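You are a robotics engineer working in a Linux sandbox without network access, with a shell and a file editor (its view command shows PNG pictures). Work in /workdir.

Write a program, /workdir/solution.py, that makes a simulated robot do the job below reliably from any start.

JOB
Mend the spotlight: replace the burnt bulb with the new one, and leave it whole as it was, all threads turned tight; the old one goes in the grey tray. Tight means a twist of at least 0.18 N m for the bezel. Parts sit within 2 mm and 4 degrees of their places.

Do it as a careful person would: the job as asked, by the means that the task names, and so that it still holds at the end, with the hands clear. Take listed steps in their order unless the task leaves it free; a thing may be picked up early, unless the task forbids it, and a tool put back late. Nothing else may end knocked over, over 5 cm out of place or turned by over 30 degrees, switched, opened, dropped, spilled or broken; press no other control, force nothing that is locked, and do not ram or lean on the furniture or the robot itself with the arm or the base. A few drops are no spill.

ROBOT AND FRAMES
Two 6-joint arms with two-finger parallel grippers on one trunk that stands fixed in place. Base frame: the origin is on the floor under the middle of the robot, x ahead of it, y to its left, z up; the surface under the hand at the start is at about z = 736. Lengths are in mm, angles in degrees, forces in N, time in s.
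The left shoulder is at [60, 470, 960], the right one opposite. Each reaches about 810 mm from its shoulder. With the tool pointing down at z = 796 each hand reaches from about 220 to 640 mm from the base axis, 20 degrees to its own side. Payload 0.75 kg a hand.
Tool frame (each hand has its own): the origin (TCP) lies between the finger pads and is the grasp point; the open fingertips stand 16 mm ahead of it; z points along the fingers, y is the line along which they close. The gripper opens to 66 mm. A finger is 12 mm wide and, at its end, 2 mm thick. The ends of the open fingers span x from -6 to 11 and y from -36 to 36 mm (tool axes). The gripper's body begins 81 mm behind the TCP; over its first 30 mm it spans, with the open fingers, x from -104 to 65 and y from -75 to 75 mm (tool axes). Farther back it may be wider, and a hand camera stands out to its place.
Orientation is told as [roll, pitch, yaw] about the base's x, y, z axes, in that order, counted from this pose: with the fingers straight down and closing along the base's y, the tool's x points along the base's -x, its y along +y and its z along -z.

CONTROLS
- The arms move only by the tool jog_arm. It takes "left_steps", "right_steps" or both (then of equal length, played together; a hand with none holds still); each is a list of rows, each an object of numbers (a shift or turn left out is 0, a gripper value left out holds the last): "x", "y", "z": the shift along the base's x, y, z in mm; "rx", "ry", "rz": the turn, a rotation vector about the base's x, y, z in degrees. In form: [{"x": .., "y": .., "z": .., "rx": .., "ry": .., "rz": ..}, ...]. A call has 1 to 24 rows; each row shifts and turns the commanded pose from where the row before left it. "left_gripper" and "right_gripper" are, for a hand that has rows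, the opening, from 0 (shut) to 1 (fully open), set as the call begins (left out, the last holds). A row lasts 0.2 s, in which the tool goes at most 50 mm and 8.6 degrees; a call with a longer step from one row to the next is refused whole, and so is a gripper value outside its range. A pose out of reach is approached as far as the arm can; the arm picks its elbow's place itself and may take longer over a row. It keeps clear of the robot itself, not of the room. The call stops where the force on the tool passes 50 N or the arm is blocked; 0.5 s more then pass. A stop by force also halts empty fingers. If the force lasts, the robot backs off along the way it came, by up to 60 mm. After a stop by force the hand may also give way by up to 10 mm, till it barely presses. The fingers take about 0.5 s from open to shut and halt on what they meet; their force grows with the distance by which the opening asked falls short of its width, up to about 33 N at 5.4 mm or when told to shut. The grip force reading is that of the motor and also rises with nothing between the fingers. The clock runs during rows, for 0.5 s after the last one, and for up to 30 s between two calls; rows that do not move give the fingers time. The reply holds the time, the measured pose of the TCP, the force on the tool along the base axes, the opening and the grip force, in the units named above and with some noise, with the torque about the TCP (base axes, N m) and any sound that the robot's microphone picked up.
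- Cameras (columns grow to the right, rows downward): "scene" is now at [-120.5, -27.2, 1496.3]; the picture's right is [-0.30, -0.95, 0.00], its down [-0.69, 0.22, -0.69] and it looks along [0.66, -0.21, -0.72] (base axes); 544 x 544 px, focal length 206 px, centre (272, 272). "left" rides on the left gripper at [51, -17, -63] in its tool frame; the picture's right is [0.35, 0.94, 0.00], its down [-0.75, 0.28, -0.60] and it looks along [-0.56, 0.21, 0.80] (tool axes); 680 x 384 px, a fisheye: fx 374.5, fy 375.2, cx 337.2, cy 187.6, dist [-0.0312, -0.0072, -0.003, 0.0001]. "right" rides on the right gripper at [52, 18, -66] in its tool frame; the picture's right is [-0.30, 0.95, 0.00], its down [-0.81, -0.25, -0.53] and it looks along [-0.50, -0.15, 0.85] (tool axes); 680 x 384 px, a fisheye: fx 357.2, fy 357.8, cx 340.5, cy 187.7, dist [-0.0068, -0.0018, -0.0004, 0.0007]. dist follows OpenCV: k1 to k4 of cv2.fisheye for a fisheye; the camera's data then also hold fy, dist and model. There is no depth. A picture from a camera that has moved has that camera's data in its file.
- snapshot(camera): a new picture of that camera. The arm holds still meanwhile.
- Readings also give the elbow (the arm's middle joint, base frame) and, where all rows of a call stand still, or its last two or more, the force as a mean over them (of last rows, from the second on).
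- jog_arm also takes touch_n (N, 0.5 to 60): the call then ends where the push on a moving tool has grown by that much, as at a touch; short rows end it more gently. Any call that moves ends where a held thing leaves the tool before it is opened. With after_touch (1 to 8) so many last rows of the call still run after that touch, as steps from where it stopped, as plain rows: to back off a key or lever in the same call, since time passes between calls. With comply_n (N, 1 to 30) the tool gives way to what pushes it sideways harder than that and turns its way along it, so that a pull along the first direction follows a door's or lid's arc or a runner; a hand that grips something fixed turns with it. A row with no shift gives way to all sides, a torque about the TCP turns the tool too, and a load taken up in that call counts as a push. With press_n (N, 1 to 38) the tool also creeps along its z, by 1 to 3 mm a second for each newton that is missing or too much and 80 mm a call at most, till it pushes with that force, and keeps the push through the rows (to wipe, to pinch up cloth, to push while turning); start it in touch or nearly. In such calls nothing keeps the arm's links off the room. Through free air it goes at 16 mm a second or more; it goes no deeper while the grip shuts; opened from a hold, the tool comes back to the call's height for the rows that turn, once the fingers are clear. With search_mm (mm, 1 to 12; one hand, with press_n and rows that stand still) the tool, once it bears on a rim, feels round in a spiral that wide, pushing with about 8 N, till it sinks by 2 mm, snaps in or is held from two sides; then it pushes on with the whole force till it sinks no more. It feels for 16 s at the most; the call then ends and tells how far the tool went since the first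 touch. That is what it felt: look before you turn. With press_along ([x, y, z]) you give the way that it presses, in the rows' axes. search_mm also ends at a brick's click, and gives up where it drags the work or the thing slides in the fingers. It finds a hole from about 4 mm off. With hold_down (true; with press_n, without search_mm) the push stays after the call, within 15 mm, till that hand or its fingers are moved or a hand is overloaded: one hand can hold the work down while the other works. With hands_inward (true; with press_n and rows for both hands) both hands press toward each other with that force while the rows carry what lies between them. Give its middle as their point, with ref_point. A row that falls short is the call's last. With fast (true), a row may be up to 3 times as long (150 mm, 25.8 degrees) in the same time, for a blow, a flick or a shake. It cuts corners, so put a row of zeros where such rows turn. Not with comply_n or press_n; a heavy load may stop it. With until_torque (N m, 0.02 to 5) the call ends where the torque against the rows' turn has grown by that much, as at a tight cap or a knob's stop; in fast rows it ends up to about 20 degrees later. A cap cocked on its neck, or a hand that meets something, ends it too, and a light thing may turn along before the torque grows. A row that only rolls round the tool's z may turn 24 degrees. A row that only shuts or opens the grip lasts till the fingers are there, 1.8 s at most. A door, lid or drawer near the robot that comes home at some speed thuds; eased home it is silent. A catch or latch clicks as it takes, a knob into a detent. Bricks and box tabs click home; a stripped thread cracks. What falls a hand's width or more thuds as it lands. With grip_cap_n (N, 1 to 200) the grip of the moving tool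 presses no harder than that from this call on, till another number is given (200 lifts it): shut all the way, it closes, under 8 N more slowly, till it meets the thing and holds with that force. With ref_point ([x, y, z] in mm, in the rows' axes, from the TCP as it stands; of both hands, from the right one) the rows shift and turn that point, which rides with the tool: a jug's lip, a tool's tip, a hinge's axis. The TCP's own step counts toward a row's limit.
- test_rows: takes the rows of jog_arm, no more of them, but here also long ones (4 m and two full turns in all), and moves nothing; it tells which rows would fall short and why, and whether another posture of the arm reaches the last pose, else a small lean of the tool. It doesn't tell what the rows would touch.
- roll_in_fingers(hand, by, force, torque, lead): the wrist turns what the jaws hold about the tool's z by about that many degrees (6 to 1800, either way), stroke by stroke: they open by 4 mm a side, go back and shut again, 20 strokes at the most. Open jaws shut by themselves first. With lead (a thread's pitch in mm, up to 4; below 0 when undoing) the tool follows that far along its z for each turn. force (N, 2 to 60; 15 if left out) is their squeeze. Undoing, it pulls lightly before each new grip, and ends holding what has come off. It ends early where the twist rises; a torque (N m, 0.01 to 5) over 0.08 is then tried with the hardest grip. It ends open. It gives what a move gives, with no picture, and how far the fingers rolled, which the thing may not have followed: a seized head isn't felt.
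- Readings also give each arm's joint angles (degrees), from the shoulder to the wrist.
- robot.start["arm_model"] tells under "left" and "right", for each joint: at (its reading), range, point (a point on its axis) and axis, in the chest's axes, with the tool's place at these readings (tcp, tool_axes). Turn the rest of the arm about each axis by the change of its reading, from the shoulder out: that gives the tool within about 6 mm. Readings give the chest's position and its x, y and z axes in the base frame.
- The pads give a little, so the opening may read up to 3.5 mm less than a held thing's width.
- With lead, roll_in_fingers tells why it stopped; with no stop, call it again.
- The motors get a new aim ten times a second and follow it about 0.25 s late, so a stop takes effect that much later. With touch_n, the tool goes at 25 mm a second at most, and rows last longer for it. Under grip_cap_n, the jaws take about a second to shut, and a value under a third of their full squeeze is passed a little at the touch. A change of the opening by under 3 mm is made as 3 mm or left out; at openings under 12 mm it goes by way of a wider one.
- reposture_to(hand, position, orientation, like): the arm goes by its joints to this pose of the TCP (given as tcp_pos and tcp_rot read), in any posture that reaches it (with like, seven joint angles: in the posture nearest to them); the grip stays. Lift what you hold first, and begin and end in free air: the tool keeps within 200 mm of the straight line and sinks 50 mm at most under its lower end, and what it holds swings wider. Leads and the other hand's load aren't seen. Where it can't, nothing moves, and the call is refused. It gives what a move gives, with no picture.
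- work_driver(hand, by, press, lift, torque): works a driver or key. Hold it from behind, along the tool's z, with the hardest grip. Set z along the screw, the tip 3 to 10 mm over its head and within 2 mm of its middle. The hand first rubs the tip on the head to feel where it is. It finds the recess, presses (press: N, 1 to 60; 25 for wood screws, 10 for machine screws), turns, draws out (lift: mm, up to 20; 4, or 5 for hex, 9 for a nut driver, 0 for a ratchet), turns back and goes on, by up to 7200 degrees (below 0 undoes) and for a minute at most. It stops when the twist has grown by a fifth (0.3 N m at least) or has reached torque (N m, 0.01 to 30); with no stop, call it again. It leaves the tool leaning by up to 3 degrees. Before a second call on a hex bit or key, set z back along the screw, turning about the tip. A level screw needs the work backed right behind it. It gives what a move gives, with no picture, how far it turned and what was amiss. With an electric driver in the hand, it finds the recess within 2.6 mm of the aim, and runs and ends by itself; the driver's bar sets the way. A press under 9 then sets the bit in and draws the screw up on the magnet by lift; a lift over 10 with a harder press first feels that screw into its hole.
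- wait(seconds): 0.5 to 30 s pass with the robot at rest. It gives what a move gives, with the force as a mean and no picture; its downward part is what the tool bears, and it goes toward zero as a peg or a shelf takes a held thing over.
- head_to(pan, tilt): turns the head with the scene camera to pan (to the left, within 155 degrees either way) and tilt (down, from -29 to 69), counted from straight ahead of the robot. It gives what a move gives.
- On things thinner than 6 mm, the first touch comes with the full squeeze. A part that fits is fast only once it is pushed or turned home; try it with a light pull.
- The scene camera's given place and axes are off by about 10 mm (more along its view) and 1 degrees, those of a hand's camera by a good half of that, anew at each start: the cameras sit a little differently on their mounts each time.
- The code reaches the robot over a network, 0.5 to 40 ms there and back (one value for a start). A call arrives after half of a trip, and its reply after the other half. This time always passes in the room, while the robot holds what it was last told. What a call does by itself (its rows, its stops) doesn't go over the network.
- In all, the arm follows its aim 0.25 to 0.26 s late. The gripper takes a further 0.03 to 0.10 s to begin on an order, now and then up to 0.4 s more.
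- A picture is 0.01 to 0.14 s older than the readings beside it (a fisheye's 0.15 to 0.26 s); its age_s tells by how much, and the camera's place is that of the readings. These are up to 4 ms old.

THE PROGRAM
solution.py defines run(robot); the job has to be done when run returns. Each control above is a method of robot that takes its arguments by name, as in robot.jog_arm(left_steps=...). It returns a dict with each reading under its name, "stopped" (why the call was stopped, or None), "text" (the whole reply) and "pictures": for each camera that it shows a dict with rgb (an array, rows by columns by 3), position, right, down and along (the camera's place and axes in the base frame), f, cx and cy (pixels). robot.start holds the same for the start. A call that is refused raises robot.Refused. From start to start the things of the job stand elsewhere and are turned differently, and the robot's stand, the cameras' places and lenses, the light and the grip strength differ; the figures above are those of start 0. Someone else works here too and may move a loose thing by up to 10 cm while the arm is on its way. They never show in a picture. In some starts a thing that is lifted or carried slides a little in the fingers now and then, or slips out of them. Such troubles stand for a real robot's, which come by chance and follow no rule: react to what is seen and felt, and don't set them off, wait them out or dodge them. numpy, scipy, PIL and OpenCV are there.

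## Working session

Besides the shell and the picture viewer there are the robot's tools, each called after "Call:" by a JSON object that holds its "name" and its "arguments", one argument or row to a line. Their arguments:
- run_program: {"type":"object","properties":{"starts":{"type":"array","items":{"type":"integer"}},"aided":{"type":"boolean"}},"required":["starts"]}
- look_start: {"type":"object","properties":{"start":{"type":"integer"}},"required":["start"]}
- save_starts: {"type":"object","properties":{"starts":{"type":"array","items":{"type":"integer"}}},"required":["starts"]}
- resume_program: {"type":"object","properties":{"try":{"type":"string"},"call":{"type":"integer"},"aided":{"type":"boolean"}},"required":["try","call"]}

Start 0 reads:
t: 0.0
left_tcp_pos: [367.0, 200.9, 1028.0]
left_tcp_rot: [0.6, 0.6, -0.1]
left_ft_force: [-0.5, 0.8, 0.9]
left_ft_torque: [-0.01, -0.02, -0.02]
left_width: 66.0
left_grasp_force: 0.0
left_joint angles: [41.3, 10.2, 0.0, 83.1, 0.0, 87.6, 41.2]
left_elbow: [144.1, 395.8, 1245.3]
right_tcp_pos: [284.4, -57.0, 1048.5]
right_tcp_rot: [-0.8, 0.3, -0.1]
right_ft_force: [0.0, -0.4, 0.0]
right_ft_torque: [0.01, -0.01, 0.0]
right_width: 66.0
right_grasp_force: 0.0
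right_joint angles: [61.5, 23.8, 0.0, 59.0, -0.1, 98.1, 61.5]
right_elbow: [143.0, -316.0, 1211.0]
chest position: [-0.1, -0.2, 960.0]
chest axes: [[1.0, -0.0004, 0.0], [0.0004, 1.0, 0.0], [0.0, 0.0, 1.0]]
head pan, tilt: [-17.5, 46.3]
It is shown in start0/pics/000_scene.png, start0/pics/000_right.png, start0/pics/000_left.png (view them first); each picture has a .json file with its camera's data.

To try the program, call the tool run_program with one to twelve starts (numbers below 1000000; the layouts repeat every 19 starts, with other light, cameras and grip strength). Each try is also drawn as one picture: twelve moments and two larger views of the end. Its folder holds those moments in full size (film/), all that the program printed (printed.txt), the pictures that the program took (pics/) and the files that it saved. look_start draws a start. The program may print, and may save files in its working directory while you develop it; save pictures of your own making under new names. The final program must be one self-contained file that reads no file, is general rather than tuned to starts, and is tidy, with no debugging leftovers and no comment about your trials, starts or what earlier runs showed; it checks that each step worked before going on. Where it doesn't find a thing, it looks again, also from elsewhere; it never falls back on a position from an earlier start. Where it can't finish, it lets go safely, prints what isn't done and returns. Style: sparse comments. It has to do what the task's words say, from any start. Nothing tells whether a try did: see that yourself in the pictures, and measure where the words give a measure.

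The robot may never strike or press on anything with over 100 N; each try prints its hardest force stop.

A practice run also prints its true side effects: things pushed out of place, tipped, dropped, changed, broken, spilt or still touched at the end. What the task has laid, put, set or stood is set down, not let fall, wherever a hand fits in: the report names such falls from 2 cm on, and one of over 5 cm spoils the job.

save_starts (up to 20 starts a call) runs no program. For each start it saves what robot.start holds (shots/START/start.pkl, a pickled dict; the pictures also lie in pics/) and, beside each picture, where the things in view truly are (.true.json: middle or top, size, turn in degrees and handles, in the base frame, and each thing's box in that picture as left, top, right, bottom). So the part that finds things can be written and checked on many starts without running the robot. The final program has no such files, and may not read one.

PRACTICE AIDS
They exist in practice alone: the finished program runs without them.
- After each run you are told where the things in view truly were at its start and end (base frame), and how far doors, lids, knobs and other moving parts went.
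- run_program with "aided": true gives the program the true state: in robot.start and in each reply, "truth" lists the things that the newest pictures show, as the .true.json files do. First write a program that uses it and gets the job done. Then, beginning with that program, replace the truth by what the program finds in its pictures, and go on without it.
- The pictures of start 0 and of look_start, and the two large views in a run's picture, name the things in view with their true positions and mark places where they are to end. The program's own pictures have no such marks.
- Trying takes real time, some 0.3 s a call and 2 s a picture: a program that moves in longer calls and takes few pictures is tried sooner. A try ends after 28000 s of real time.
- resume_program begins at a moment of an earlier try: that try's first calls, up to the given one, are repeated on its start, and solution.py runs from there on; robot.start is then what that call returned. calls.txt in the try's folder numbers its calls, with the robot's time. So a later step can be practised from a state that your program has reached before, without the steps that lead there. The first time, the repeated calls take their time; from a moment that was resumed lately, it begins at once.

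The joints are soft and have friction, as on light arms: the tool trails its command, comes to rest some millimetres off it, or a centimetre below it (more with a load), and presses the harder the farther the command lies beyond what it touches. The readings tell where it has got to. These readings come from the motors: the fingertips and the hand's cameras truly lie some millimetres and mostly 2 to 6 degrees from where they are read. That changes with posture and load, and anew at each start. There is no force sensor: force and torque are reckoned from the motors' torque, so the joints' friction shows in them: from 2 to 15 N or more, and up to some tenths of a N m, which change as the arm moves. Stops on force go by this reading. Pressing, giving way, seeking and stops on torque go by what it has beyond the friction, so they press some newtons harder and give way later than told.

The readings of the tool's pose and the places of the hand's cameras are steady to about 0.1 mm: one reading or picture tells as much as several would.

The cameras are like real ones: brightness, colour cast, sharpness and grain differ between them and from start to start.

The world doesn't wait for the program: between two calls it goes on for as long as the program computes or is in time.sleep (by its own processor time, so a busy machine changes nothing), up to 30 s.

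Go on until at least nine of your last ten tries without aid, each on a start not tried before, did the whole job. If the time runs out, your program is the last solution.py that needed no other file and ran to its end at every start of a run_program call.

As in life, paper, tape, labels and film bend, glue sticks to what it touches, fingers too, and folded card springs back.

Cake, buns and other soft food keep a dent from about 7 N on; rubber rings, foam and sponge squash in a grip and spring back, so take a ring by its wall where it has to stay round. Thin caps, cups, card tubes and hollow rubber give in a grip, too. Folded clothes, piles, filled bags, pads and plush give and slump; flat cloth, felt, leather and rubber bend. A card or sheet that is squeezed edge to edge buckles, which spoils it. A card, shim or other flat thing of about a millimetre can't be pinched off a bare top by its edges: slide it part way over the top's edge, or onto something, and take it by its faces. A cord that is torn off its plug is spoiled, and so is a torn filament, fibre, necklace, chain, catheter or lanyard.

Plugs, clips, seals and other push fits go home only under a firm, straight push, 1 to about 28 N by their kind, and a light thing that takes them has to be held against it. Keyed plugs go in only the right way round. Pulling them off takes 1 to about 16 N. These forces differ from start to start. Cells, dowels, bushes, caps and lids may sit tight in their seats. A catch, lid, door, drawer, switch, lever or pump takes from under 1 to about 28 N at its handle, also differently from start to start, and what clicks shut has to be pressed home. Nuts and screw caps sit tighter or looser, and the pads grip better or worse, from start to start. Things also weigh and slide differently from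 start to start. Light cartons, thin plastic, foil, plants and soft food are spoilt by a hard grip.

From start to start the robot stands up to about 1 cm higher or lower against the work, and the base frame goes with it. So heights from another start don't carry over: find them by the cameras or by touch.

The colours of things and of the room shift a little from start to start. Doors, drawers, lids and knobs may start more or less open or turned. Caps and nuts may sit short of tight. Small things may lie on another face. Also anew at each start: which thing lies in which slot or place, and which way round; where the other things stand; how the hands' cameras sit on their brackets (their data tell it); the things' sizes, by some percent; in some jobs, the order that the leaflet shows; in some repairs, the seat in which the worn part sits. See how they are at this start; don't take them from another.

```bash
cd /workdir; ls -laR . | head -50; cat start0/pics/*.json; nproc; free -g; python3 -c "import cv2, scipy, numpy; print(cv2.__version__, scipy.__version__, numpy.__version__)"; python3 --version; pip list 2>/dev/null
```

```text
.:
total 16
drwxr-xr-x  4 agent agent 4096 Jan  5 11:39 .
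drwxr-xr-x 22 root  root  4096 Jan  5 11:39 ..
drwxr-xr-x  2 agent agent 4096 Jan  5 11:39 pics
drwxr-xr-x  3 agent agent 4096 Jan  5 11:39 start0

./pics:
total 8
drwxr-xr-x 2 agent agent 4096 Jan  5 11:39 .
drwxr-xr-x 4 agent agent 4096 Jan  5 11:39 ..

./start0:
total 12
drwxr-xr-x 3 agent agent 4096 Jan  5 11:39 .
drwxr-xr-x 4 agent agent 4096 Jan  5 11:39 ..
drwxr-xr-x 2 agent agent 4096 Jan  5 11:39 pics

./start0/pics:
total 1164
drwxr-xr-x 2 agent agent   4096 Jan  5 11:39 .
drwxr-xr-x 3 agent agent   4096 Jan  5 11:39 ..
-rw-r--r-- 1 agent agent    273 Jan  1  1970 000_left.json
-rw-r--r-- 1 agent agent 394536 Jan  1  1970 000_left.png
-rw-r--r-- 1 agent agent    272 Jan  1  1970 000_right.json
-rw-r--r-- 1 agent agent 359073 Jan  1  1970 000_right.png
-rw-r--r-- 1 agent agent    198 Jan  1  1970 000_scene.json
-rw-r--r-- 1 agent agent 410209 Jan  1  1970 000_scene.png
{"position": [316.5, 184.2, 1091.7], "right": [-0.3487, 0.9371, 0.0155], "down": [0.7555, 0.2713, 0.5963], "along": [0.5546, 0.2198, -0.8025], "f": 374.5, "cx": 337.2, "cy": 187.6, "fy": 375.2, "dist": [-0.0312, -0.0072, -0.003, 0.0001], "model": "fisheye", "age_s": 0.252}{"position": [232.9, -38.6, 1114.6], "right": [0.2993, 0.9541, -0.0118], "down": [0.8129, -0.2485, 0.5267], "along": [0.4996, -0.1672, -0.85], "f": 357.2, "cx": 340.5, "cy": 187.7, "fy": 357.8, "dist": [-0.0068, -0.0018, -0.0004, 0.0007], "model": "fisheye", "age_s": 0.2}{"position": [-120.5, -27.2, 1496.3], "right": [-0.3013, -0.9535, 0.0], "down": [-0.6894, 0.2178, -0.6909], "along": [0.6588, -0.2082, -0.7229], "f": 205.8, "cx": 272.0, "cy": 272.0, "age_s": 0.055}2
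               total        used        free      shared  buff/cache   available
Mem:               3           0           3           0           0           3
Swap:              0           0           0
4.12.0 1.16.1 2.3.5
Python 3.13.15
```

View /workdir/start0/pics/000_scene.png

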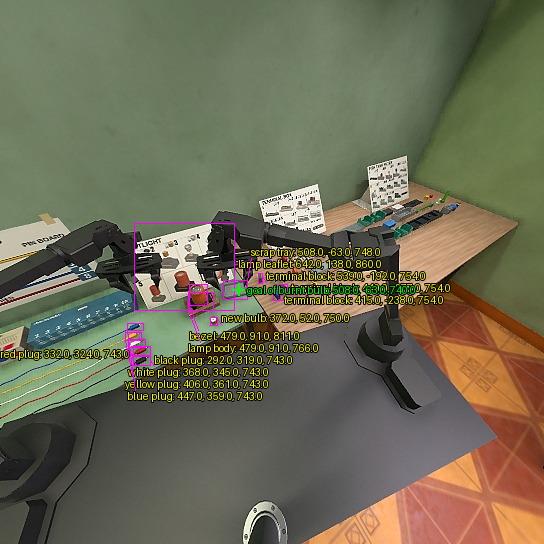

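View /workdir/start0/pics/000_right.png

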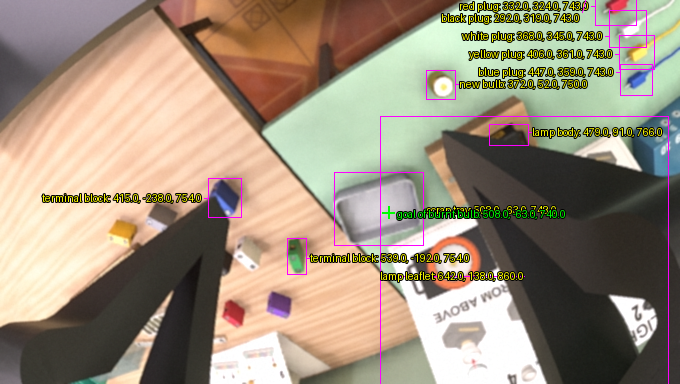

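View /workdir/start0/pics/000_left.png

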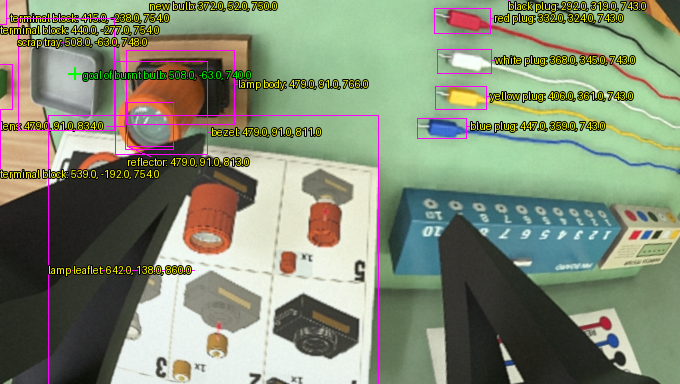

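Call:
{"name": "save_starts", "arguments": {
  "starts": [0,1,2,3,4,5,6,7,8,9,10,11,12,13,14,15,16,17,18]
}}

```text
shots/0: start.pkl, pics/000_scene.true.json, pics/000_right.true.json, pics/000_left.true.json
shots/1: start.pkl, pics/000_scene.true.json, pics/000_right.true.json, pics/000_left.true.json
shots/2: start.pkl, pics/000_scene.true.json, pics/000_right.true.json, pics/000_left.true.json
shots/3: start.pkl, pics/000_scene.true.json, pics/000_right.true.json, pics/000_left.true.json
shots/4: start.pkl, pics/000_scene.true.json, pics/000_right.true.json, pics/000_left.true.json
shots/5: start.pkl, pics/000_scene.true.json, pics/000_right.true.json, pics/000_left.true.json
shots/6: start.pkl, pics/000_scene.true.json, pics/000_right.true.json, pics/000_left.true.json
shots/7: start.pkl, pics/000_scene.true.json, pics/000_right.true.json, pics/000_left.true.json
shots/8: start.pkl, pics/000_scene.true.json, pics/000_right.true.json, pics/000_left.true.json
shots/9: start.pkl, pics/000_scene.true.json, pics/000_right.true.json, pics/000_left.true.json
shots/10: start.pkl, pics/000_scene.true.json, pics/000_right.true.json, pics/000_left.true.json
shots/11: start.pkl, pics/000_scene.true.json, pics/000_right.true.json, pics/000_left.true.json
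shots/12: start.pkl, pics/000_scene.true.json, pics/000_right.true.json, pics/000_left.true.json
shots/13: start.pkl, pics/000_scene.true.json, pics/000_right.true.json, pics/000_left.true.json
shots/14: start.pkl, pics/000_scene.true.json, pics/000_right.true.json, pics/000_left.true.json
shots/15: start.pkl, pics/000_scene.true.json, pics/000_right.true.json, pics/000_left.true.json
shots/16: start.pkl, pics/000_scene.true.json, pics/000_right.true.json, pics/000_left.true.json
shots/17: start.pkl, pics/000_scene.true.json, pics/000_right.true.json, pics/000_left.true.json
shots/18: start.pkl, pics/000_scene.true.json, pics/000_right.true.json, pics/000_left.true.json
```

```bash
cd /workdir; ls -la shots/0 shots/0/pics; for c in scene left right; do python3 -c "
import json
d=json.load(open('shots/0/pics/000_$c.true.json'))
print(type(d))
if isinstance(d,dict):
    for k,v in d.items():
        if isinstance(v,list):
            for e in v: print(k,e)
        else: print(k,v)
else:
    for e in d: print(e)
"; done; python3 -c "
import pickle
s=pickle.load(open('shots/0/start.pkl','rb'))
for k,v in s.items():
    if k=='pictures':
        for c,p in v.items(): print(c,{a:(b if a!='rgb' else b.shape) for a,b in p.items()})
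    else: print(k,repr(v))
"
```

```text
shots/0:
total 2416
drwxr-xr-x  3 agent agent    4096 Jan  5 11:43 .
drwxr-xr-x 21 agent agent    4096 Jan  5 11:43 ..
drwxr-xr-x  2 agent agent    4096 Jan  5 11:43 pics
-rw-r--r--  1 agent agent 2459394 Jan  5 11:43 start.pkl

shots/0/pics:
total 1160
drwxr-xr-x 2 agent agent   4096 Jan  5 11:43 .
drwxr-xr-x 3 agent agent   4096 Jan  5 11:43 ..
-rw-r--r-- 1 agent agent    273 Jan  1  1970 000_left.json
-rw-r--r-- 1 agent agent 387207 Jan  1  1970 000_left.png
-rw-r--r-- 1 agent agent   2638 Jan  1  1970 000_left.true.json
-rw-r--r-- 1 agent agent    272 Jan  1  1970 000_right.json
-rw-r--r-- 1 agent agent 351151 Jan  1  1970 000_right.png
-rw-r--r-- 1 agent agent   2531 Jan  1  1970 000_right.true.json
-rw-r--r-- 1 agent agent    198 Jan  1  1970 000_scene.json
-rw-r--r-- 1 agent agent 413195 Jan  1  1970 000_scene.png
-rw-r--r-- 1 agent agent   2599 Jan  1  1970 000_scene.true.json
<class 'dict'>
time_s 0.0
things {'name': 'new bulb', 'centre': [372.0, 52.0, 750.0], 'size': [26.0, 26.0, 27.0], 'yaw': -159.0, 'tilt': 0, 'foot_top_z': [736.0, 763.0], 'box': [210, 317, 217, 325]}
things {'name': 'reflector', 'centre': [479.0, 91.0, 813.0], 'size': [47.0, 47.0, 34.0], 'yaw': -76.0, 'tilt': 0, 'foot_top_z': [796.0, 831.0]}
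things {'name': 'lens', 'centre': [479.0, 91.0, 834.0], 'size': [47.0, 47.0, 19.0], 'yaw': -76.0, 'tilt': 0, 'foot_top_z': [824.0, 843.0]}
things {'name': 'bezel', 'centre': [479.0, 91.0, 811.0], 'size': [59.0, 59.0, 68.0], 'yaw': -76.0, 'tilt': 0, 'foot_top_z': [777.0, 845.0], 'box': [189, 284, 207, 305]}
things {'name': 'grey tray', 'top': [508.0, -63.0, 740.0], 'size': [95.0, 73.0], 'yaw': -92.0}
things {'name': 'lamp body', 'centre': [479.0, 91.0, 766.0], 'size': [104.0, 54.0, 43.0], 'yaw': -76.0, 'tilt': 0, 'foot_top_z': [745.0, 788.0], 'box': [188, 292, 213, 310]}
things {'name': 'red plug', 'centre': [332.0, 324.0, 743.0], 'size': [15.0, 15.0, 56.0], 'yaw': -76.0, 'tilt': 90, 'foot_top_z': [736.0, 751.0], 'box': [133, 346, 150, 355]}
things {'name': 'black plug', 'centre': [292.0, 319.0, 743.0], 'size': [15.0, 15.0, 56.0], 'yaw': -76.0, 'tilt': 90, 'foot_top_z': [736.0, 751.0], 'box': [133, 356, 150, 365]}
things {'name': 'white plug', 'centre': [368.0, 345.0, 743.0], 'size': [15.0, 15.0, 56.0], 'yaw': -76.0, 'tilt': 90, 'foot_top_z': [736.0, 751.0], 'box': [128, 339, 145, 347]}
things {'name': 'yellow plug', 'centre': [406.0, 361.0, 743.0], 'size': [15.0, 15.0, 56.0], 'yaw': -76.0, 'tilt': 90, 'foot_top_z': [736.0, 751.0], 'box': [125, 332, 141, 340]}
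things {'name': 'blue plug', 'centre': [447.0, 359.0, 743.0], 'size': [15.0, 15.0, 56.0], 'yaw': -76.0, 'tilt': 90, 'foot_top_z': [736.0, 751.0], 'box': [127, 323, 143, 330]}
things {'name': 'lamp leaflet', 'centre': [642.0, 138.0, 860.0], 'size': [393.0, 180.0, 249.0], 'yaw': -80.0, 'tilt': 0, 'foot_top_z': [736.0, 985.0], 'box': [134, 223, 234, 310]}
things {'name': 'terminal block', 'centre': [415.0, -238.0, 754.0], 'size': [15.0, 36.0, 36.0], 'yaw': -76.0, 'tilt': 0, 'foot_top_z': [736.0, 772.0], 'box': [273, 289, 280, 300]}
things {'name': 'scrap tray', 'centre': [508.0, -63.0, 748.0], 'size': [103.0, 80.0, 24.0], 'yaw': -92.0, 'tilt': 0, 'foot_top_z': [736.0, 760.0], 'box': [223, 280, 247, 299]}
things {'name': 'terminal block', 'centre': [440.0, -277.0, 754.0], 'size': [15.0, 36.0, 36.0], 'yaw': -58.0, 'tilt': 0, 'foot_top_z': [736.0, 772.0], 'box': [279, 284, 287, 293]}
things {'name': 'terminal block', 'centre': [539.0, -192.0, 754.0], 'size': [15.0, 36.0, 36.0], 'yaw': -98.0, 'tilt': 0, 'foot_top_z': [736.0, 772.0], 'box': [258, 273, 262, 283]}
<class 'dict'>
time_s 0.0
things {'name': 'new bulb', 'centre': [372.0, 52.0, 750.0], 'size': [26.0, 26.0, 27.0], 'yaw': -159.0, 'tilt': 0, 'foot_top_z': [736.0, 763.0], 'box': [149, -46, 190, -10]}
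things {'name': 'reflector', 'centre': [479.0, 91.0, 813.0], 'size': [47.0, 47.0, 34.0], 'yaw': -76.0, 'tilt': 0, 'foot_top_z': [796.0, 831.0], 'box': [127, 102, 173, 146]}
things {'name': 'lens', 'centre': [479.0, 91.0, 834.0], 'size': [47.0, 47.0, 19.0], 'yaw': -76.0, 'tilt': 0, 'foot_top_z': [824.0, 843.0], 'box': [125, 102, 173, 149]}
things {'name': 'bezel', 'centre': [479.0, 91.0, 811.0], 'size': [59.0, 59.0, 68.0], 'yaw': -76.0, 'tilt': 0, 'foot_top_z': [777.0, 845.0], 'box': [115, 61, 207, 154]}
things {'name': 'grey tray', 'top': [508.0, -63.0, 740.0], 'size': [95.0, 73.0], 'yaw': -92.0}
things {'name': 'lamp body', 'centre': [479.0, 91.0, 766.0], 'size': [104.0, 54.0, 43.0], 'yaw': -76.0, 'tilt': 0, 'foot_top_z': [745.0, 788.0], 'box': [126, 50, 234, 124]}
things {'name': 'red plug', 'centre': [332.0, 324.0, 743.0], 'size': [15.0, 15.0, 56.0], 'yaw': -76.0, 'tilt': 90, 'foot_top_z': [736.0, 751.0], 'box': [434, 8, 490, 33]}
things {'name': 'black plug', 'centre': [292.0, 319.0, 743.0], 'size': [15.0, 15.0, 56.0], 'yaw': -76.0, 'tilt': 90, 'foot_top_z': [736.0, 751.0], 'box': [447, -30, 504, -3]}
things {'name': 'white plug', 'centre': [368.0, 345.0, 743.0], 'size': [15.0, 15.0, 56.0], 'yaw': -76.0, 'tilt': 90, 'foot_top_z': [736.0, 751.0], 'box': [437, 49, 491, 73]}
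things {'name': 'yellow plug', 'centre': [406.0, 361.0, 743.0], 'size': [15.0, 15.0, 56.0], 'yaw': -76.0, 'tilt': 90, 'foot_top_z': [736.0, 751.0], 'box': [435, 86, 486, 109]}
things {'name': 'blue plug', 'centre': [447.0, 359.0, 743.0], 'size': [15.0, 15.0, 56.0], 'yaw': -76.0, 'tilt': 90, 'foot_top_z': [736.0, 751.0], 'box': [417, 118, 466, 138]}
things {'name': 'lamp leaflet', 'centre': [642.0, 138.0, 860.0], 'size': [393.0, 180.0, 249.0], 'yaw': -80.0, 'tilt': 0, 'foot_top_z': [736.0, 985.0], 'box': [48, 115, 378, 427]}
things {'name': 'terminal block', 'centre': [415.0, -238.0, 754.0], 'size': [15.0, 36.0, 36.0], 'yaw': -76.0, 'tilt': 0, 'foot_top_z': [736.0, 772.0], 'box': [-38, -37, 6, 24]}
things {'name': 'scrap tray', 'centre': [508.0, -63.0, 748.0], 'size': [103.0, 80.0, 24.0], 'yaw': -92.0, 'tilt': 0, 'foot_top_z': [736.0, 760.0], 'box': [18, 18, 114, 130]}
things {'name': 'terminal block', 'centre': [440.0, -277.0, 754.0], 'size': [15.0, 36.0, 36.0], 'yaw': -58.0, 'tilt': 0, 'foot_top_z': [736.0, 772.0], 'box': [-41, -7, -15, 32]}
things {'name': 'terminal block', 'centre': [539.0, -192.0, 754.0], 'size': [15.0, 36.0, 36.0], 'yaw': -98.0, 'tilt': 0, 'foot_top_z': [736.0, 772.0], 'box': [-19, 64, 12, 109]}
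<class 'dict'>
time_s 0.0
things {'name': 'new bulb', 'centre': [372.0, 52.0, 750.0], 'size': [26.0, 26.0, 27.0], 'yaw': -159.0, 'tilt': 0, 'foot_top_z': [736.0, 763.0], 'box': [426, 70, 455, 99]}
things {'name': 'reflector', 'centre': [479.0, 91.0, 813.0], 'size': [47.0, 47.0, 34.0], 'yaw': -76.0, 'tilt': 0, 'foot_top_z': [796.0, 831.0]}
things {'name': 'lens', 'centre': [479.0, 91.0, 834.0], 'size': [47.0, 47.0, 19.0], 'yaw': -76.0, 'tilt': 0, 'foot_top_z': [824.0, 843.0]}
things {'name': 'bezel', 'centre': [479.0, 91.0, 811.0], 'size': [59.0, 59.0, 68.0], 'yaw': -76.0, 'tilt': 0, 'foot_top_z': [777.0, 845.0]}
things {'name': 'grey tray', 'top': [508.0, -63.0, 740.0], 'size': [95.0, 73.0], 'yaw': -92.0}
things {'name': 'lamp body', 'centre': [479.0, 91.0, 766.0], 'size': [104.0, 54.0, 43.0], 'yaw': -76.0, 'tilt': 0, 'foot_top_z': [745.0, 788.0], 'box': [489, 124, 528, 145]}
things {'name': 'red plug', 'centre': [332.0, 324.0, 743.0], 'size': [15.0, 15.0, 56.0], 'yaw': -76.0, 'tilt': 90, 'foot_top_z': [736.0, 751.0], 'box': [595, -15, 636, 25]}
things {'name': 'black plug', 'centre': [292.0, 319.0, 743.0], 'size': [15.0, 15.0, 56.0], 'yaw': -76.0, 'tilt': 90, 'foot_top_z': [736.0, 751.0], 'box': [586, -46, 632, -3]}
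things {'name': 'white plug', 'centre': [368.0, 345.0, 743.0], 'size': [15.0, 15.0, 56.0], 'yaw': -76.0, 'tilt': 90, 'foot_top_z': [736.0, 751.0], 'box': [609, 10, 646, 47]}
things {'name': 'yellow plug', 'centre': [406.0, 361.0, 743.0], 'size': [15.0, 15.0, 56.0], 'yaw': -76.0, 'tilt': 90, 'foot_top_z': [736.0, 751.0], 'box': [619, 35, 654, 69]}
things {'name': 'blue plug', 'centre': [447.0, 359.0, 743.0], 'size': [15.0, 15.0, 56.0], 'yaw': -76.0, 'tilt': 90, 'foot_top_z': [736.0, 751.0], 'box': [620, 64, 652, 95]}
things {'name': 'lamp leaflet', 'centre': [642.0, 138.0, 860.0], 'size': [393.0, 180.0, 249.0], 'yaw': -80.0, 'tilt': 0, 'foot_top_z': [736.0, 985.0], 'box': [380, 116, 668, 439]}
things {'name': 'terminal block', 'centre': [415.0, -238.0, 754.0], 'size': [15.0, 36.0, 36.0], 'yaw': -76.0, 'tilt': 0, 'foot_top_z': [736.0, 772.0], 'box': [208, 178, 241, 217]}
things {'name': 'scrap tray', 'centre': [508.0, -63.0, 748.0], 'size': [103.0, 80.0, 24.0], 'yaw': -92.0, 'tilt': 0, 'foot_top_z': [736.0, 760.0], 'box': [334, 172, 423, 245]}
things {'name': 'terminal block', 'centre': [440.0, -277.0, 754.0], 'size': [15.0, 36.0, 36.0], 'yaw': -58.0, 'tilt': 0, 'foot_top_z': [736.0, 772.0]}
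things {'name': 'terminal block', 'centre': [539.0, -192.0, 754.0], 'size': [15.0, 36.0, 36.0], 'yaw': -98.0, 'tilt': 0, 'foot_top_z': [736.0, 772.0], 'box': [287, 238, 306, 274]}
stopped None
text 't: 0.0\nleft_tcp_pos: [367.0, 200.9, 1028.0]\nleft_tcp_rot: [0.6, 0.6, -0.1]\nleft_ft_force: [-0.5, 0.8, 0.9]\nleft_ft_torque: [-0.01, -0.02, -0.02]\nleft_width: 66.0\nleft_grasp_force: 0.0\nleft_joint angles: [41.3, 10.2, 0.0, 83.1, 0.0, 87.6, 41.2]\nleft_elbow: [144.1, 395.8, 1245.3]\nright_tcp_pos: [284.4, -57.0, 1048.5]\nright_tcp_rot: [-0.8, 0.3, -0.1]\nright_ft_force: [0.0, -0.4, 0.0]\nright_ft_torque: [0.01, -0.01, 0.0]\nright_width: 66.0\nright_grasp_force: 0.0\nright_joint angles: [61.5, 23.8, 0.0, 59.0, -0.1, 98.1, 61.5]\nright_elbow: [143.0, -316.0, 1211.0]\nchest position: [-0.1, -0.2, 960.0]\nchest axes: [[1.0, -0.0004, 0.0], [0.0004, 1.0, 0.0], [0.0, 0.0, 1.0]]\nhead pan, tilt: [-17.5, 46.3]'
t 0.0
left_tcp_pos [367.0, 200.9, 1028.0]
left_tcp_rot [0.6, 0.6, -0.1]
left_ft_force [-0.5, 0.8, 0.9]
left_ft_torque [-0.01, -0.02, -0.02]
left_width 66.0
left_grasp_force 0.0
left_joint angles [41.3, 10.2, 0.0, 83.1, 0.0, 87.6, 41.2]
left_elbow [144.1, 395.8, 1245.3]
right_tcp_pos [284.4, -57.0, 1048.5]
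right_tcp_rot [-0.8, 0.3, -0.1]
right_ft_force [0.0, -0.4, 0.0]
right_ft_torque [0.01, -0.01, 0.0]
right_width 66.0
right_grasp_force 0.0
right_joint angles [61.5, 23.8, 0.0, 59.0, -0.1, 98.1, 61.5]
right_elbow [143.0, -316.0, 1211.0]
chest position [-0.1, -0.2, 960.0]
chest axes [[1.0, -0.0004, 0.0], [0.0004, 1.0, 0.0], [0.0, 0.0, 1.0]]
head pan, tilt [-17.5, 46.3]
scene {'position': array([-120.5,  -27.2, 1496.3]), 'right': array([-0.3013, -0.9535,  0.    ]), 'down': array([-0.6894,  0.2178, -0.6909]), 'along': array([ 0.6588, -0.2082, -0.7229]), 'f': 205.8, 'cx': 272.0, 'cy': 272.0, 'age_s': 0.055, 'rgb': (544, 544, 3)}
right {'position': array([ 232.9,  -38.6, 1114.6]), 'right': array([ 0.2993,  0.9541, -0.0118]), 'down': array([ 0.8129, -0.2485,  0.5267]), 'along': array([ 0.4996, -0.1672, -0.85  ]), 'f': 357.2, 'cx': 340.5, 'cy': 187.7, 'fy': 357.8, 'dist': array([-0.0068, -0.0018, -0.0004,  0.0007]), 'model': 'fisheye', 'age_s': 0.2, 'rgb': (384, 680, 3)}
left {'position': array([ 316.5,  184.2, 1091.7]), 'right': array([-0.3487,  0.9371,  0.0155]), 'down': array([0.7555, 0.2713, 0.5963]), 'along': array([ 0.5546,  0.2198, -0.8025]), 'f': 374.5, 'cx': 337.2, 'cy': 187.6, 'fy': 375.2, 'dist': array([-0.0312, -0.0072, -0.003 ,  0.0001]), 'model': 'fisheye', 'age_s': 0.252, 'rgb': (384, 680, 3)}
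arm_model {'left': {'at': [41.25, 10.18, 0.01, 83.1, -0.03, 87.58, 41.16], 'range': [[-175.0, 175.0], [-104.0, 70.0], [0.0, 0.0], [2.0, 178.0], [-175.0, 175.0], [-105.0, 126.0], [-175.0, 175.0]], 'point': [[60.0, 470.0, -48.1], [60.0, 470.0, 0.0], [60.0, 470.0, 0.0], [143.9, 396.4, 284.7], [294.1, 264.7, 273.3], [369.1, 198.9, 267.6], [368.0, 200.0, 162.9]], 'axis': [[0.0, 0.0, -1.0], [0.6594, 0.7518, 0.0], [0.0, 0.0, 0.0], [0.6594, 0.7518, 0.0], [-0.7506, 0.6583, 0.0572], [0.6594, 0.7518, 0.0005], [0.0109, -0.0102, 0.9999]], 'slides': [False, False, False, False, False, False, False], 'tcp': [367.0, 200.9, 67.9], 'tool_axes': [[-0.9999, 0.0007, 0.0101], [0.0008, 0.9999, 0.0102], [-0.0101, 0.0102, -0.9999]]}, 'right': {'at': [61.53, 23.77, 0.0, 59.03, -0.05, 98.06, 61.55], 'range': [[-175.0, 175.0], [-104.0, 70.0], [0.0, 0.0], [2.0, 178.0], [-175.0, 175.0], [-105.0, 126.0], [-175.0, 175.0]], 'point': [[60.0, -470.0, -48.0], [60.0, -470.0, 0.0], [60.0, -470.0, 0.0], [143.6, -315.8, 250.6], [238.2, -141.4, 275.6], [285.5, -54.2, 288.2], [284.8, -55.6, 183.4]], 'axis': [[0.0, 0.0, 1.0], [-0.8791, 0.4767, 0.0], [0.0, 0.0, 0.0], [-0.8791, 0.4767, 0.0], [0.4729, 0.8721, 0.1254], [-0.879, 0.4768, -0.0009], [-0.0064, -0.0136, -0.9999]], 'slides': [False, False, False, False, False, False, False], 'tcp': [284.3, -56.9, 88.5], 'tool_axes': [[-1.0, 0.0013, 0.0055], [0.0012, 0.9999, -0.0136], [-0.0056, -0.0136, -0.9999]]}}
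```

```bash
cd /workdir; mkdir -p dev; cat > dev/truth.py <<'E'
import json,pickle,glob
def truth(s):
    out={}
    for c in ('scene','left','right'):
        d=json.load(open(f'/workdir/shots/{s}/pics/000_{c}.true.json'))
        for t in d['things']:
            out.setdefault(t['name'],t)
    return out
if __name__=='__main__':
    for s in range(19):
        t=truth(s); st=pickle.load(open(f'/workdir/shots/{s}/start.pkl','rb'))
        print('==',s,st['left_tcp_pos'],st['right_tcp_pos'],st['head pan, tilt'], st['chest position'])
        for n in ['lamp body','bezel','lens','reflector','new bulb','burnt bulb','scrap tray','lamp leaflet']:
            if n in t: print('  ',n,t[n]['centre'],t[n]['size'],t[n]['yaw'],t[n]['tilt'],t[n]['foot_top_z'])
        print('   others',[n for n in t if n not in ['lamp body','bezel','lens','reflector','new bulb','burnt bulb','scrap tray','lamp leaflet','grey tray']])
E
python3 dev/truth.py
```

```text
== 0 [367.0, 200.9, 1028.0] [284.4, -57.0, 1048.5] [-17.5, 46.3] [-0.1, -0.2, 960.0]
   lamp body [479.0, 91.0, 766.0] [104.0, 54.0, 43.0] -76.0 0 [745.0, 788.0]
   bezel [479.0, 91.0, 811.0] [59.0, 59.0, 68.0] -76.0 0 [777.0, 845.0]
   lens [479.0, 91.0, 834.0] [47.0, 47.0, 19.0] -76.0 0 [824.0, 843.0]
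   reflector [479.0, 91.0, 813.0] [47.0, 47.0, 34.0] -76.0 0 [796.0, 831.0]
   new bulb [372.0, 52.0, 750.0] [26.0, 26.0, 27.0] -159.0 0 [736.0, 763.0]
   scrap tray [508.0, -63.0, 748.0] [103.0, 80.0, 24.0] -92.0 0 [736.0, 760.0]
   lamp leaflet [642.0, 138.0, 860.0] [393.0, 180.0, 249.0] -80.0 0 [736.0, 985.0]
   others ['red plug', 'black plug', 'white plug', 'yellow plug', 'blue plug', 'terminal block']
== 1 [325.2, 140.8, 1009.9] [275.5, -88.3, 1053.2] [-15.7, 40.9] [-0.2, 0.1, 960.0]
   lamp body [476.0, 52.0, 765.0] [92.0, 48.0, 38.0] -82.0 0 [746.0, 784.0]
   bezel [476.0, 52.0, 804.0] [52.0, 52.0, 60.0] -82.0 0 [774.0, 834.0]
   reflector [476.0, 52.0, 806.0] [42.0, 42.0, 30.0] -82.0 0 [791.0, 822.0]
   new bulb [561.0, -29.0, 750.0] [23.0, 23.0, 24.0] -48.0 0 [738.0, 762.0]
   scrap tray [399.0, -17.0, 750.0] [94.0, 86.0, 25.0] -72.0 0 [738.0, 763.0]
   lamp leaflet [687.0, 85.0, 865.0] [404.0, 185.0, 255.0] -83.0 0 [738.0, 993.0]
   others ['black plug', 'red plug', 'white plug', 'yellow plug', 'blue plug', 'terminal block']
== 2 [355.6, 396.5, 1088.8] [354.1, 15.4, 968.6] [8.9, 61.1] [-0.1, -0.1, 960.0]
   lamp body [482.0, 199.0, 766.0] [103.0, 53.0, 43.0] -75.0 0 [744.0, 787.0]
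   bezel [482.0, 199.0, 811.0] [59.0, 59.0, 67.0] 108.0 0 [778.0, 845.0]
   lens [482.0, 199.0, 832.0] [47.0, 47.0, 18.0] -75.0 0 [823.0, 842.0]
   reflector [482.0, 199.0, 813.0] [47.0, 47.0, 34.0] -75.0 0 [795.0, 830.0]
   new bulb [372.0, 289.0, 749.0] [26.0, 26.0, 27.0] -130.0 0 [736.0, 763.0]
   scrap tray [436.0, 34.0, 748.0] [103.0, 84.0, 25.0] -99.0 0 [736.0, 761.0]
   others ['terminal block', 'red plug', 'white plug', 'black plug', 'yellow plug']
== 3 [344.5, 81.8, 1007.1] [319.8, -152.0, 1051.5] [-13.7, 50.3] [0.1, 0.1, 960.0]
   lamp body [472.0, -68.0, 773.0] [98.0, 50.0, 40.0] -83.0 0 [753.0, 793.0]
   bezel [472.0, -68.0, 815.0] [55.0, 55.0, 63.0] -83.0 0 [784.0, 847.0]
   reflector [472.0, -68.0, 818.0] [44.0, 44.0, 32.0] -83.0 0 [801.0, 834.0]
   new bulb [410.0, 137.0, 758.0] [24.0, 24.0, 25.0] 175.0 0 [745.0, 770.0]
   scrap tray [432.0, -193.0, 757.0] [103.0, 85.0, 23.0] -94.0 0 [745.0, 769.0]
   lamp leaflet [657.0, -26.0, 873.0] [405.0, 186.0, 256.0] -82.0 0 [745.0, 1001.0]
   others ['red plug', 'black plug', 'white plug', 'yellow plug', 'blue plug', 'terminal block']
== 4 [350.8, 48.4, 972.7] [368.8, -275.0, 1040.1] [-22.7, 57.2] [-0.1, 0.1, 960.0]
   lamp body [460.0, -106.0, 772.0] [96.0, 49.0, 40.0] -101.0 0 [752.0, 792.0]
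   bezel [460.0, -106.0, 815.0] [54.0, 54.0, 62.0] 127.0 0 [784.0, 846.0]
   lens [460.0, -106.0, 834.0] [43.0, 43.0, 17.0] -101.0 0 [826.0, 843.0]
   reflector [460.0, -106.0, 816.0] [43.0, 43.0, 32.0] -101.0 0 [800.0, 831.0]
   new bulb [318.0, -128.0, 757.0] [24.0, 24.0, 25.0] -94.0 0 [744.0, 769.0]
   scrap tray [339.0, -221.0, 757.0] [93.0, 81.0, 24.0] -107.0 0 [744.0, 769.0]
   others ['black plug', 'red plug', 'white plug', 'yellow plug', 'terminal block', 'blue plug']
== 5 [347.6, 68.1, 1014.3] [300.9, -187.1, 1102.2] [-19.1, 58.9] [-0.0, 0.1, 960.1]
   lamp body [478.0, -83.0, 762.0] [90.0, 47.0, 37.0] -98.0 0 [743.0, 780.0]
   bezel [478.0, -83.0, 801.0] [51.0, 51.0, 59.0] -98.0 0 [771.0, 830.0]
   new bulb [443.0, -165.0, 747.0] [22.0, 22.0, 23.0] 81.0 0 [736.0, 759.0]
   scrap tray [363.0, -167.0, 748.0] [106.0, 88.0, 25.0] -94.0 0 [736.0, 761.0]
   lamp leaflet [656.0, -84.0, 860.0] [395.0, 181.0, 249.0] -95.0 0 [736.0, 985.0]
   others ['black plug', 'red plug', 'white plug', 'yellow plug', 'blue plug', 'terminal block']
== 6 [324.9, 142.5, 1056.4] [319.7, -151.5, 1024.6] [-5.6, 43.7] [0.0, -0.1, 960.0]
   lamp body [447.0, 14.0, 770.0] [100.0, 52.0, 41.0] -79.0 0 [749.0, 791.0]
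   bezel [447.0, 14.0, 815.0] [57.0, 57.0, 65.0] 150.0 0 [782.0, 847.0]
   lens [447.0, 14.0, 835.0] [46.0, 46.0, 18.0] -79.0 0 [826.0, 844.0]
   reflector [447.0, 14.0, 816.0] [46.0, 46.0, 33.0] -79.0 0 [799.0, 832.0]
   new bulb [394.0, 144.0, 754.0] [25.0, 25.0, 26.0] -43.0 0 [741.0, 767.0]
   scrap tray [415.0, -114.0, 754.0] [98.0, 92.0, 25.0] -92.0 0 [741.0, 766.0]
   others ['terminal block', 'red plug', 'black plug', 'white plug', 'yellow plug', 'blue plug']
== 7 [336.5, 248.0, 1087.1] [286.4, -43.4, 1037.0] [-7.9, 48.1] [-0.1, -0.0, 960.0]
   lamp body [487.0, 110.0, 768.0] [101.0, 52.0, 42.0] -77.0 0 [748.0, 789.0]
   bezel [487.0, 110.0, 812.0] [57.0, 57.0, 65.0] -77.0 0 [779.0, 845.0]
   lens [487.0, 110.0, 834.0] [46.0, 46.0, 18.0] -77.0 0 [825.0, 843.0]
   reflector [487.0, 110.0, 814.0] [46.0, 46.0, 33.0] -77.0 0 [798.0, 831.0]
   new bulb [381.0, 63.0, 752.0] [25.0, 25.0, 26.0] 32.0 0 [739.0, 766.0]
   scrap tray [476.0, -32.0, 752.0] [103.0, 86.0, 26.0] -85.0 0 [739.0, 765.0]
   others ['terminal block', 'red plug', 'black plug', 'white plug', 'yellow plug', 'blue plug']
== 8 [423.0, 235.1, 1002.9] [328.5, -132.7, 1050.9] [16.4, 58.2] [-0.1, 0.1, 959.8]
   lamp body [471.0, 45.0, 765.0] [97.0, 50.0, 40.0] -91.0 0 [745.0, 785.0]
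   bezel [471.0, 45.0, 809.0] [55.0, 55.0, 63.0] -66.0 0 [778.0, 841.0]
   lens [471.0, 45.0, 828.0] [44.0, 44.0, 17.0] -91.0 0 [819.0, 836.0]
   reflector [471.0, 45.0, 809.0] [44.0, 44.0, 32.0] -91.0 0 [793.0, 825.0]
   new bulb [539.0, 157.0, 750.0] [24.0, 24.0, 25.0] -142.0 0 [737.0, 763.0]
   scrap tray [381.0, -10.0, 751.0] [101.0, 82.0, 27.0] -92.0 0 [737.0, 764.0]
   others ['red plug', 'white plug', 'yellow plug', 'black plug', 'blue plug', 'terminal block']
== 9 [352.8, 26.8, 985.3] [292.2, -200.8, 1111.8] [-18.0, 52.7] [0.0, -0.0, 960.1]
   lamp body [470.0, -120.0, 769.0] [91.0, 47.0, 37.0] -99.0 0 [750.0, 788.0]
   bezel [470.0, -120.0, 808.0] [52.0, 52.0, 59.0] -99.0 0 [779.0, 838.0]
   lens [470.0, -120.0, 828.0] [41.0, 41.0, 16.0] -99.0 0 [819.0, 836.0]
   reflector [470.0, -120.0, 810.0] [41.0, 41.0, 30.0] -99.0 0 [795.0, 825.0]
   new bulb [568.0, 10.0, 754.0] [22.0, 22.0, 24.0] -129.0 0 [743.0, 766.0]
   scrap tray [351.0, -234.0, 756.0] [107.0, 90.0, 27.0] -97.0 0 [743.0, 769.0]
   lamp leaflet [684.0, -137.0, 868.0] [398.0, 183.0, 252.0] -98.0 0 [743.0, 994.0]
   others ['black plug', 'red plug', 'white plug', 'yellow plug', 'blue plug', 'terminal block']
== 10 [318.9, 154.8, 1044.9] [345.7, -73.8, 982.1] [12.0, 58.2] [0.2, -0.2, 959.9]
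   lamp body [517.0, 84.0, 766.0] [90.0, 46.0, 37.0] -89.0 0 [747.0, 784.0]
   bezel [517.0, 84.0, 804.0] [51.0, 51.0, 58.0] -89.0 0 [775.0, 834.0]
   lens [517.0, 84.0, 824.0] [41.0, 41.0, 16.0] -89.0 0 [816.0, 832.0]
   reflector [517.0, 84.0, 806.0] [41.0, 41.0, 30.0] -89.0 0 [792.0, 821.0]
   new bulb [447.0, 103.0, 751.0] [22.0, 22.0, 23.0] -137.0 0 [740.0, 763.0]
   scrap tray [418.0, -22.0, 752.0] [107.0, 90.0, 25.0] -108.0 0 [740.0, 765.0]
   others ['terminal block', 'black plug', 'red plug']
== 11 [281.6, 69.0, 1049.0] [397.3, -234.5, 1027.2] [-1.6, 46.3] [-0.1, 0.1, 960.0]
   lamp body [499.0, -94.0, 772.0] [91.0, 47.0, 37.0] -96.0 0 [753.0, 791.0]
   bezel [499.0, -94.0, 812.0] [51.0, 51.0, 59.0] 101.0 0 [783.0, 842.0]
   new bulb [488.0, 61.0, 758.0] [22.0, 22.0, 24.0] 27.0 0 [746.0, 769.0]
   scrap tray [406.0, -217.0, 758.0] [102.0, 84.0, 25.0] -117.0 0 [746.0, 770.0]
   others ['terminal block', 'black plug', 'red plug', 'white plug', 'yellow plug']
== 12 [272.5, 101.6, 1069.9] [358.4, -216.3, 1059.3] [-24.0, 43.8] [0.0, -0.0, 959.9]
   lamp body [474.0, -41.0, 759.0] [94.0, 48.0, 39.0] -90.0 0 [740.0, 778.0]
   bezel [474.0, -41.0, 800.0] [53.0, 53.0, 61.0] -90.0 0 [769.0, 830.0]
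   lens [474.0, -40.0, 820.0] [43.0, 43.0, 17.0] -90.0 0 [811.0, 828.0]
   reflector [474.0, -40.0, 802.0] [43.0, 43.0, 31.0] -90.0 0 [786.0, 817.0]
   scrap tray [380.0, -152.0, 745.0] [101.0, 82.0, 25.0] -95.0 0 [732.0, 757.0]
   others ['terminal block', 'black plug', 'red plug', 'white plug', 'yellow plug']
== 13 [281.2, 73.3, 1073.0] [411.8, -251.3, 1009.9] [-2.0, 48.9] [0.1, -0.2, 960.1]
   lamp body [478.0, -47.0, 758.0] [92.0, 47.0, 38.0] -81.0 0 [739.0, 777.0]
   bezel [478.0, -47.0, 797.0] [52.0, 52.0, 60.0] -81.0 0 [768.0, 827.0]
   lens [478.0, -47.0, 817.0] [42.0, 42.0, 16.0] -81.0 0 [809.0, 825.0]
   reflector [478.0, -47.0, 799.0] [42.0, 42.0, 30.0] -81.0 0 [784.0, 815.0]
   new bulb [492.0, 75.0, 743.0] [23.0, 23.0, 24.0] 101.0 0 [731.0, 755.0]
   scrap tray [461.0, -172.0, 745.0] [101.0, 84.0, 26.0] -64.0 0 [731.0, 758.0]
   others ['terminal block', 'black plug', 'red plug']
== 14 [393.8, 360.6, 1056.9] [349.3, -58.4, 1008.5] [24.7, 63.2] [-0.2, 0.1, 959.9]
   lamp body [446.0, 73.0, 762.0] [103.0, 53.0, 43.0] -92.0 0 [741.0, 783.0]
   bezel [446.0, 73.0, 807.0] [59.0, 59.0, 67.0] -92.0 0 [773.0, 840.0]
   lens [446.0, 73.0, 829.0] [47.0, 47.0, 18.0] -92.0 0 [820.0, 838.0]
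   reflector [446.0, 73.0, 809.0] [47.0, 47.0, 34.0] -92.0 0 [792.0, 826.0]
   new bulb [486.0, 194.0, 746.0] [26.0, 26.0, 27.0] 11.0 0 [732.0, 759.0]
   scrap tray [345.0, 186.0, 745.0] [105.0, 91.0, 25.0] 177.0 0 [732.0, 757.0]
   others ['terminal block', 'white plug', 'red plug', 'yellow plug', 'black plug', 'blue plug']
== 15 [303.4, 182.8, 1098.9] [343.6, -82.4, 969.0] [-11.5, 61.3] [-0.1, -0.1, 960.0]
   lamp body [462.0, 50.0, 769.0] [96.0, 49.0, 39.0] -79.0 0 [749.0, 788.0]
   bezel [462.0, 50.0, 810.0] [54.0, 54.0, 62.0] -79.0 0 [779.0, 841.0]
   lens [462.0, 50.0, 830.0] [43.0, 43.0, 17.0] -79.0 0 [822.0, 839.0]
   reflector [462.0, 50.0, 812.0] [43.0, 43.0, 31.0] -79.0 0 [796.0, 828.0]
   new bulb [330.0, 134.0, 754.0] [24.0, 24.0, 25.0] 134.0 0 [741.0, 766.0]
   scrap tray [442.0, -74.0, 753.0] [107.0, 88.0, 23.0] -84.0 0 [741.0, 764.0]
   others ['terminal block', 'black plug', 'red plug', 'white plug']
== 16 [306.9, 176.9, 1071.2] [346.6, -70.2, 971.0] [6.7, 54.8] [-0.0, 0.1, 960.0]
   lamp body [467.0, 129.0, 771.0] [94.0, 48.0, 39.0] -80.0 0 [752.0, 790.0]
   bezel [467.0, 129.0, 811.0] [53.0, 53.0, 61.0] -80.0 0 [781.0, 842.0]
   lens [467.0, 129.0, 831.0] [43.0, 43.0, 17.0] -80.0 0 [823.0, 840.0]
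   reflector [467.0, 129.0, 813.0] [43.0, 43.0, 31.0] -80.0 0 [798.0, 829.0]
   new bulb [381.0, 80.0, 756.0] [23.0, 23.0, 24.0] -139.0 0 [744.0, 768.0]
   scrap tray [480.0, -5.0, 756.0] [98.0, 79.0, 24.0] -68.0 0 [744.0, 768.0]
   others ['terminal block', 'black plug']
== 17 [341.6, 242.5, 1068.6] [341.0, -92.1, 973.7] [-5.8, 61.5] [-0.0, -0.1, 960.1]
   lamp body [438.0, 110.0, 757.0] [90.0, 47.0, 37.0] -87.0 0 [738.0, 775.0]
   bezel [438.0, 110.0, 796.0] [51.0, 51.0, 59.0] -87.0 0 [766.0, 825.0]
   lens [438.0, 110.0, 815.0] [41.0, 41.0, 16.0] -87.0 0 [807.0, 823.0]
   reflector [438.0, 110.0, 798.0] [41.0, 41.0, 30.0] -87.0 0 [783.0, 812.0]
   new bulb [358.0, 57.0, 742.0] [22.0, 22.0, 23.0] 113.0 0 [731.0, 754.0]
   scrap tray [486.0, 7.0, 744.0] [93.0, 82.0, 27.0] -78.0 0 [731.0, 758.0]
   others ['terminal block', 'red plug']
== 18 [288.0, 30.1, 1048.2] [332.5, -316.9, 1070.3] [-28.7, 64.7] [-0.1, -0.2, 959.9]
   lamp body [460.0, -151.0, 769.0] [103.0, 53.0, 42.0] -100.0 0 [747.0, 790.0]
   bezel [460.0, -151.0, 813.0] [58.0, 58.0, 67.0] -100.0 0 [780.0, 847.0]
   lens [460.0, -151.0, 835.0] [47.0, 47.0, 18.0] -100.0 0 [826.0, 844.0]
   reflector [460.0, -151.0, 815.0] [47.0, 47.0, 34.0] -100.0 0 [798.0, 832.0]
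   new bulb [457.0, -259.0, 752.0] [25.0, 25.0, 27.0] -61.0 0 [739.0, 766.0]
   scrap tray [379.0, -29.0, 751.0] [99.0, 82.0, 25.0] 168.0 0 [739.0, 764.0]
   others ['terminal block', 'black plug', 'red plug', 'white plug']
```

```bash
cd /workdir; python3 -c "
import cv2,numpy as np
ims=[cv2.imread(f'shots/{s}/pics/000_scene.png')[170:400,100:440] for s in range(12)]
ims=[cv2.resize(i,None,fx=1.5,fy=1.5,interpolation=cv2.INTER_CUBIC) for i in ims]
cv2.imwrite('dev/m.png',np.vstack([np.hstack(ims[i*3:i*3+3]) for i in range(4)]))
"
```

```text
(no output)
```

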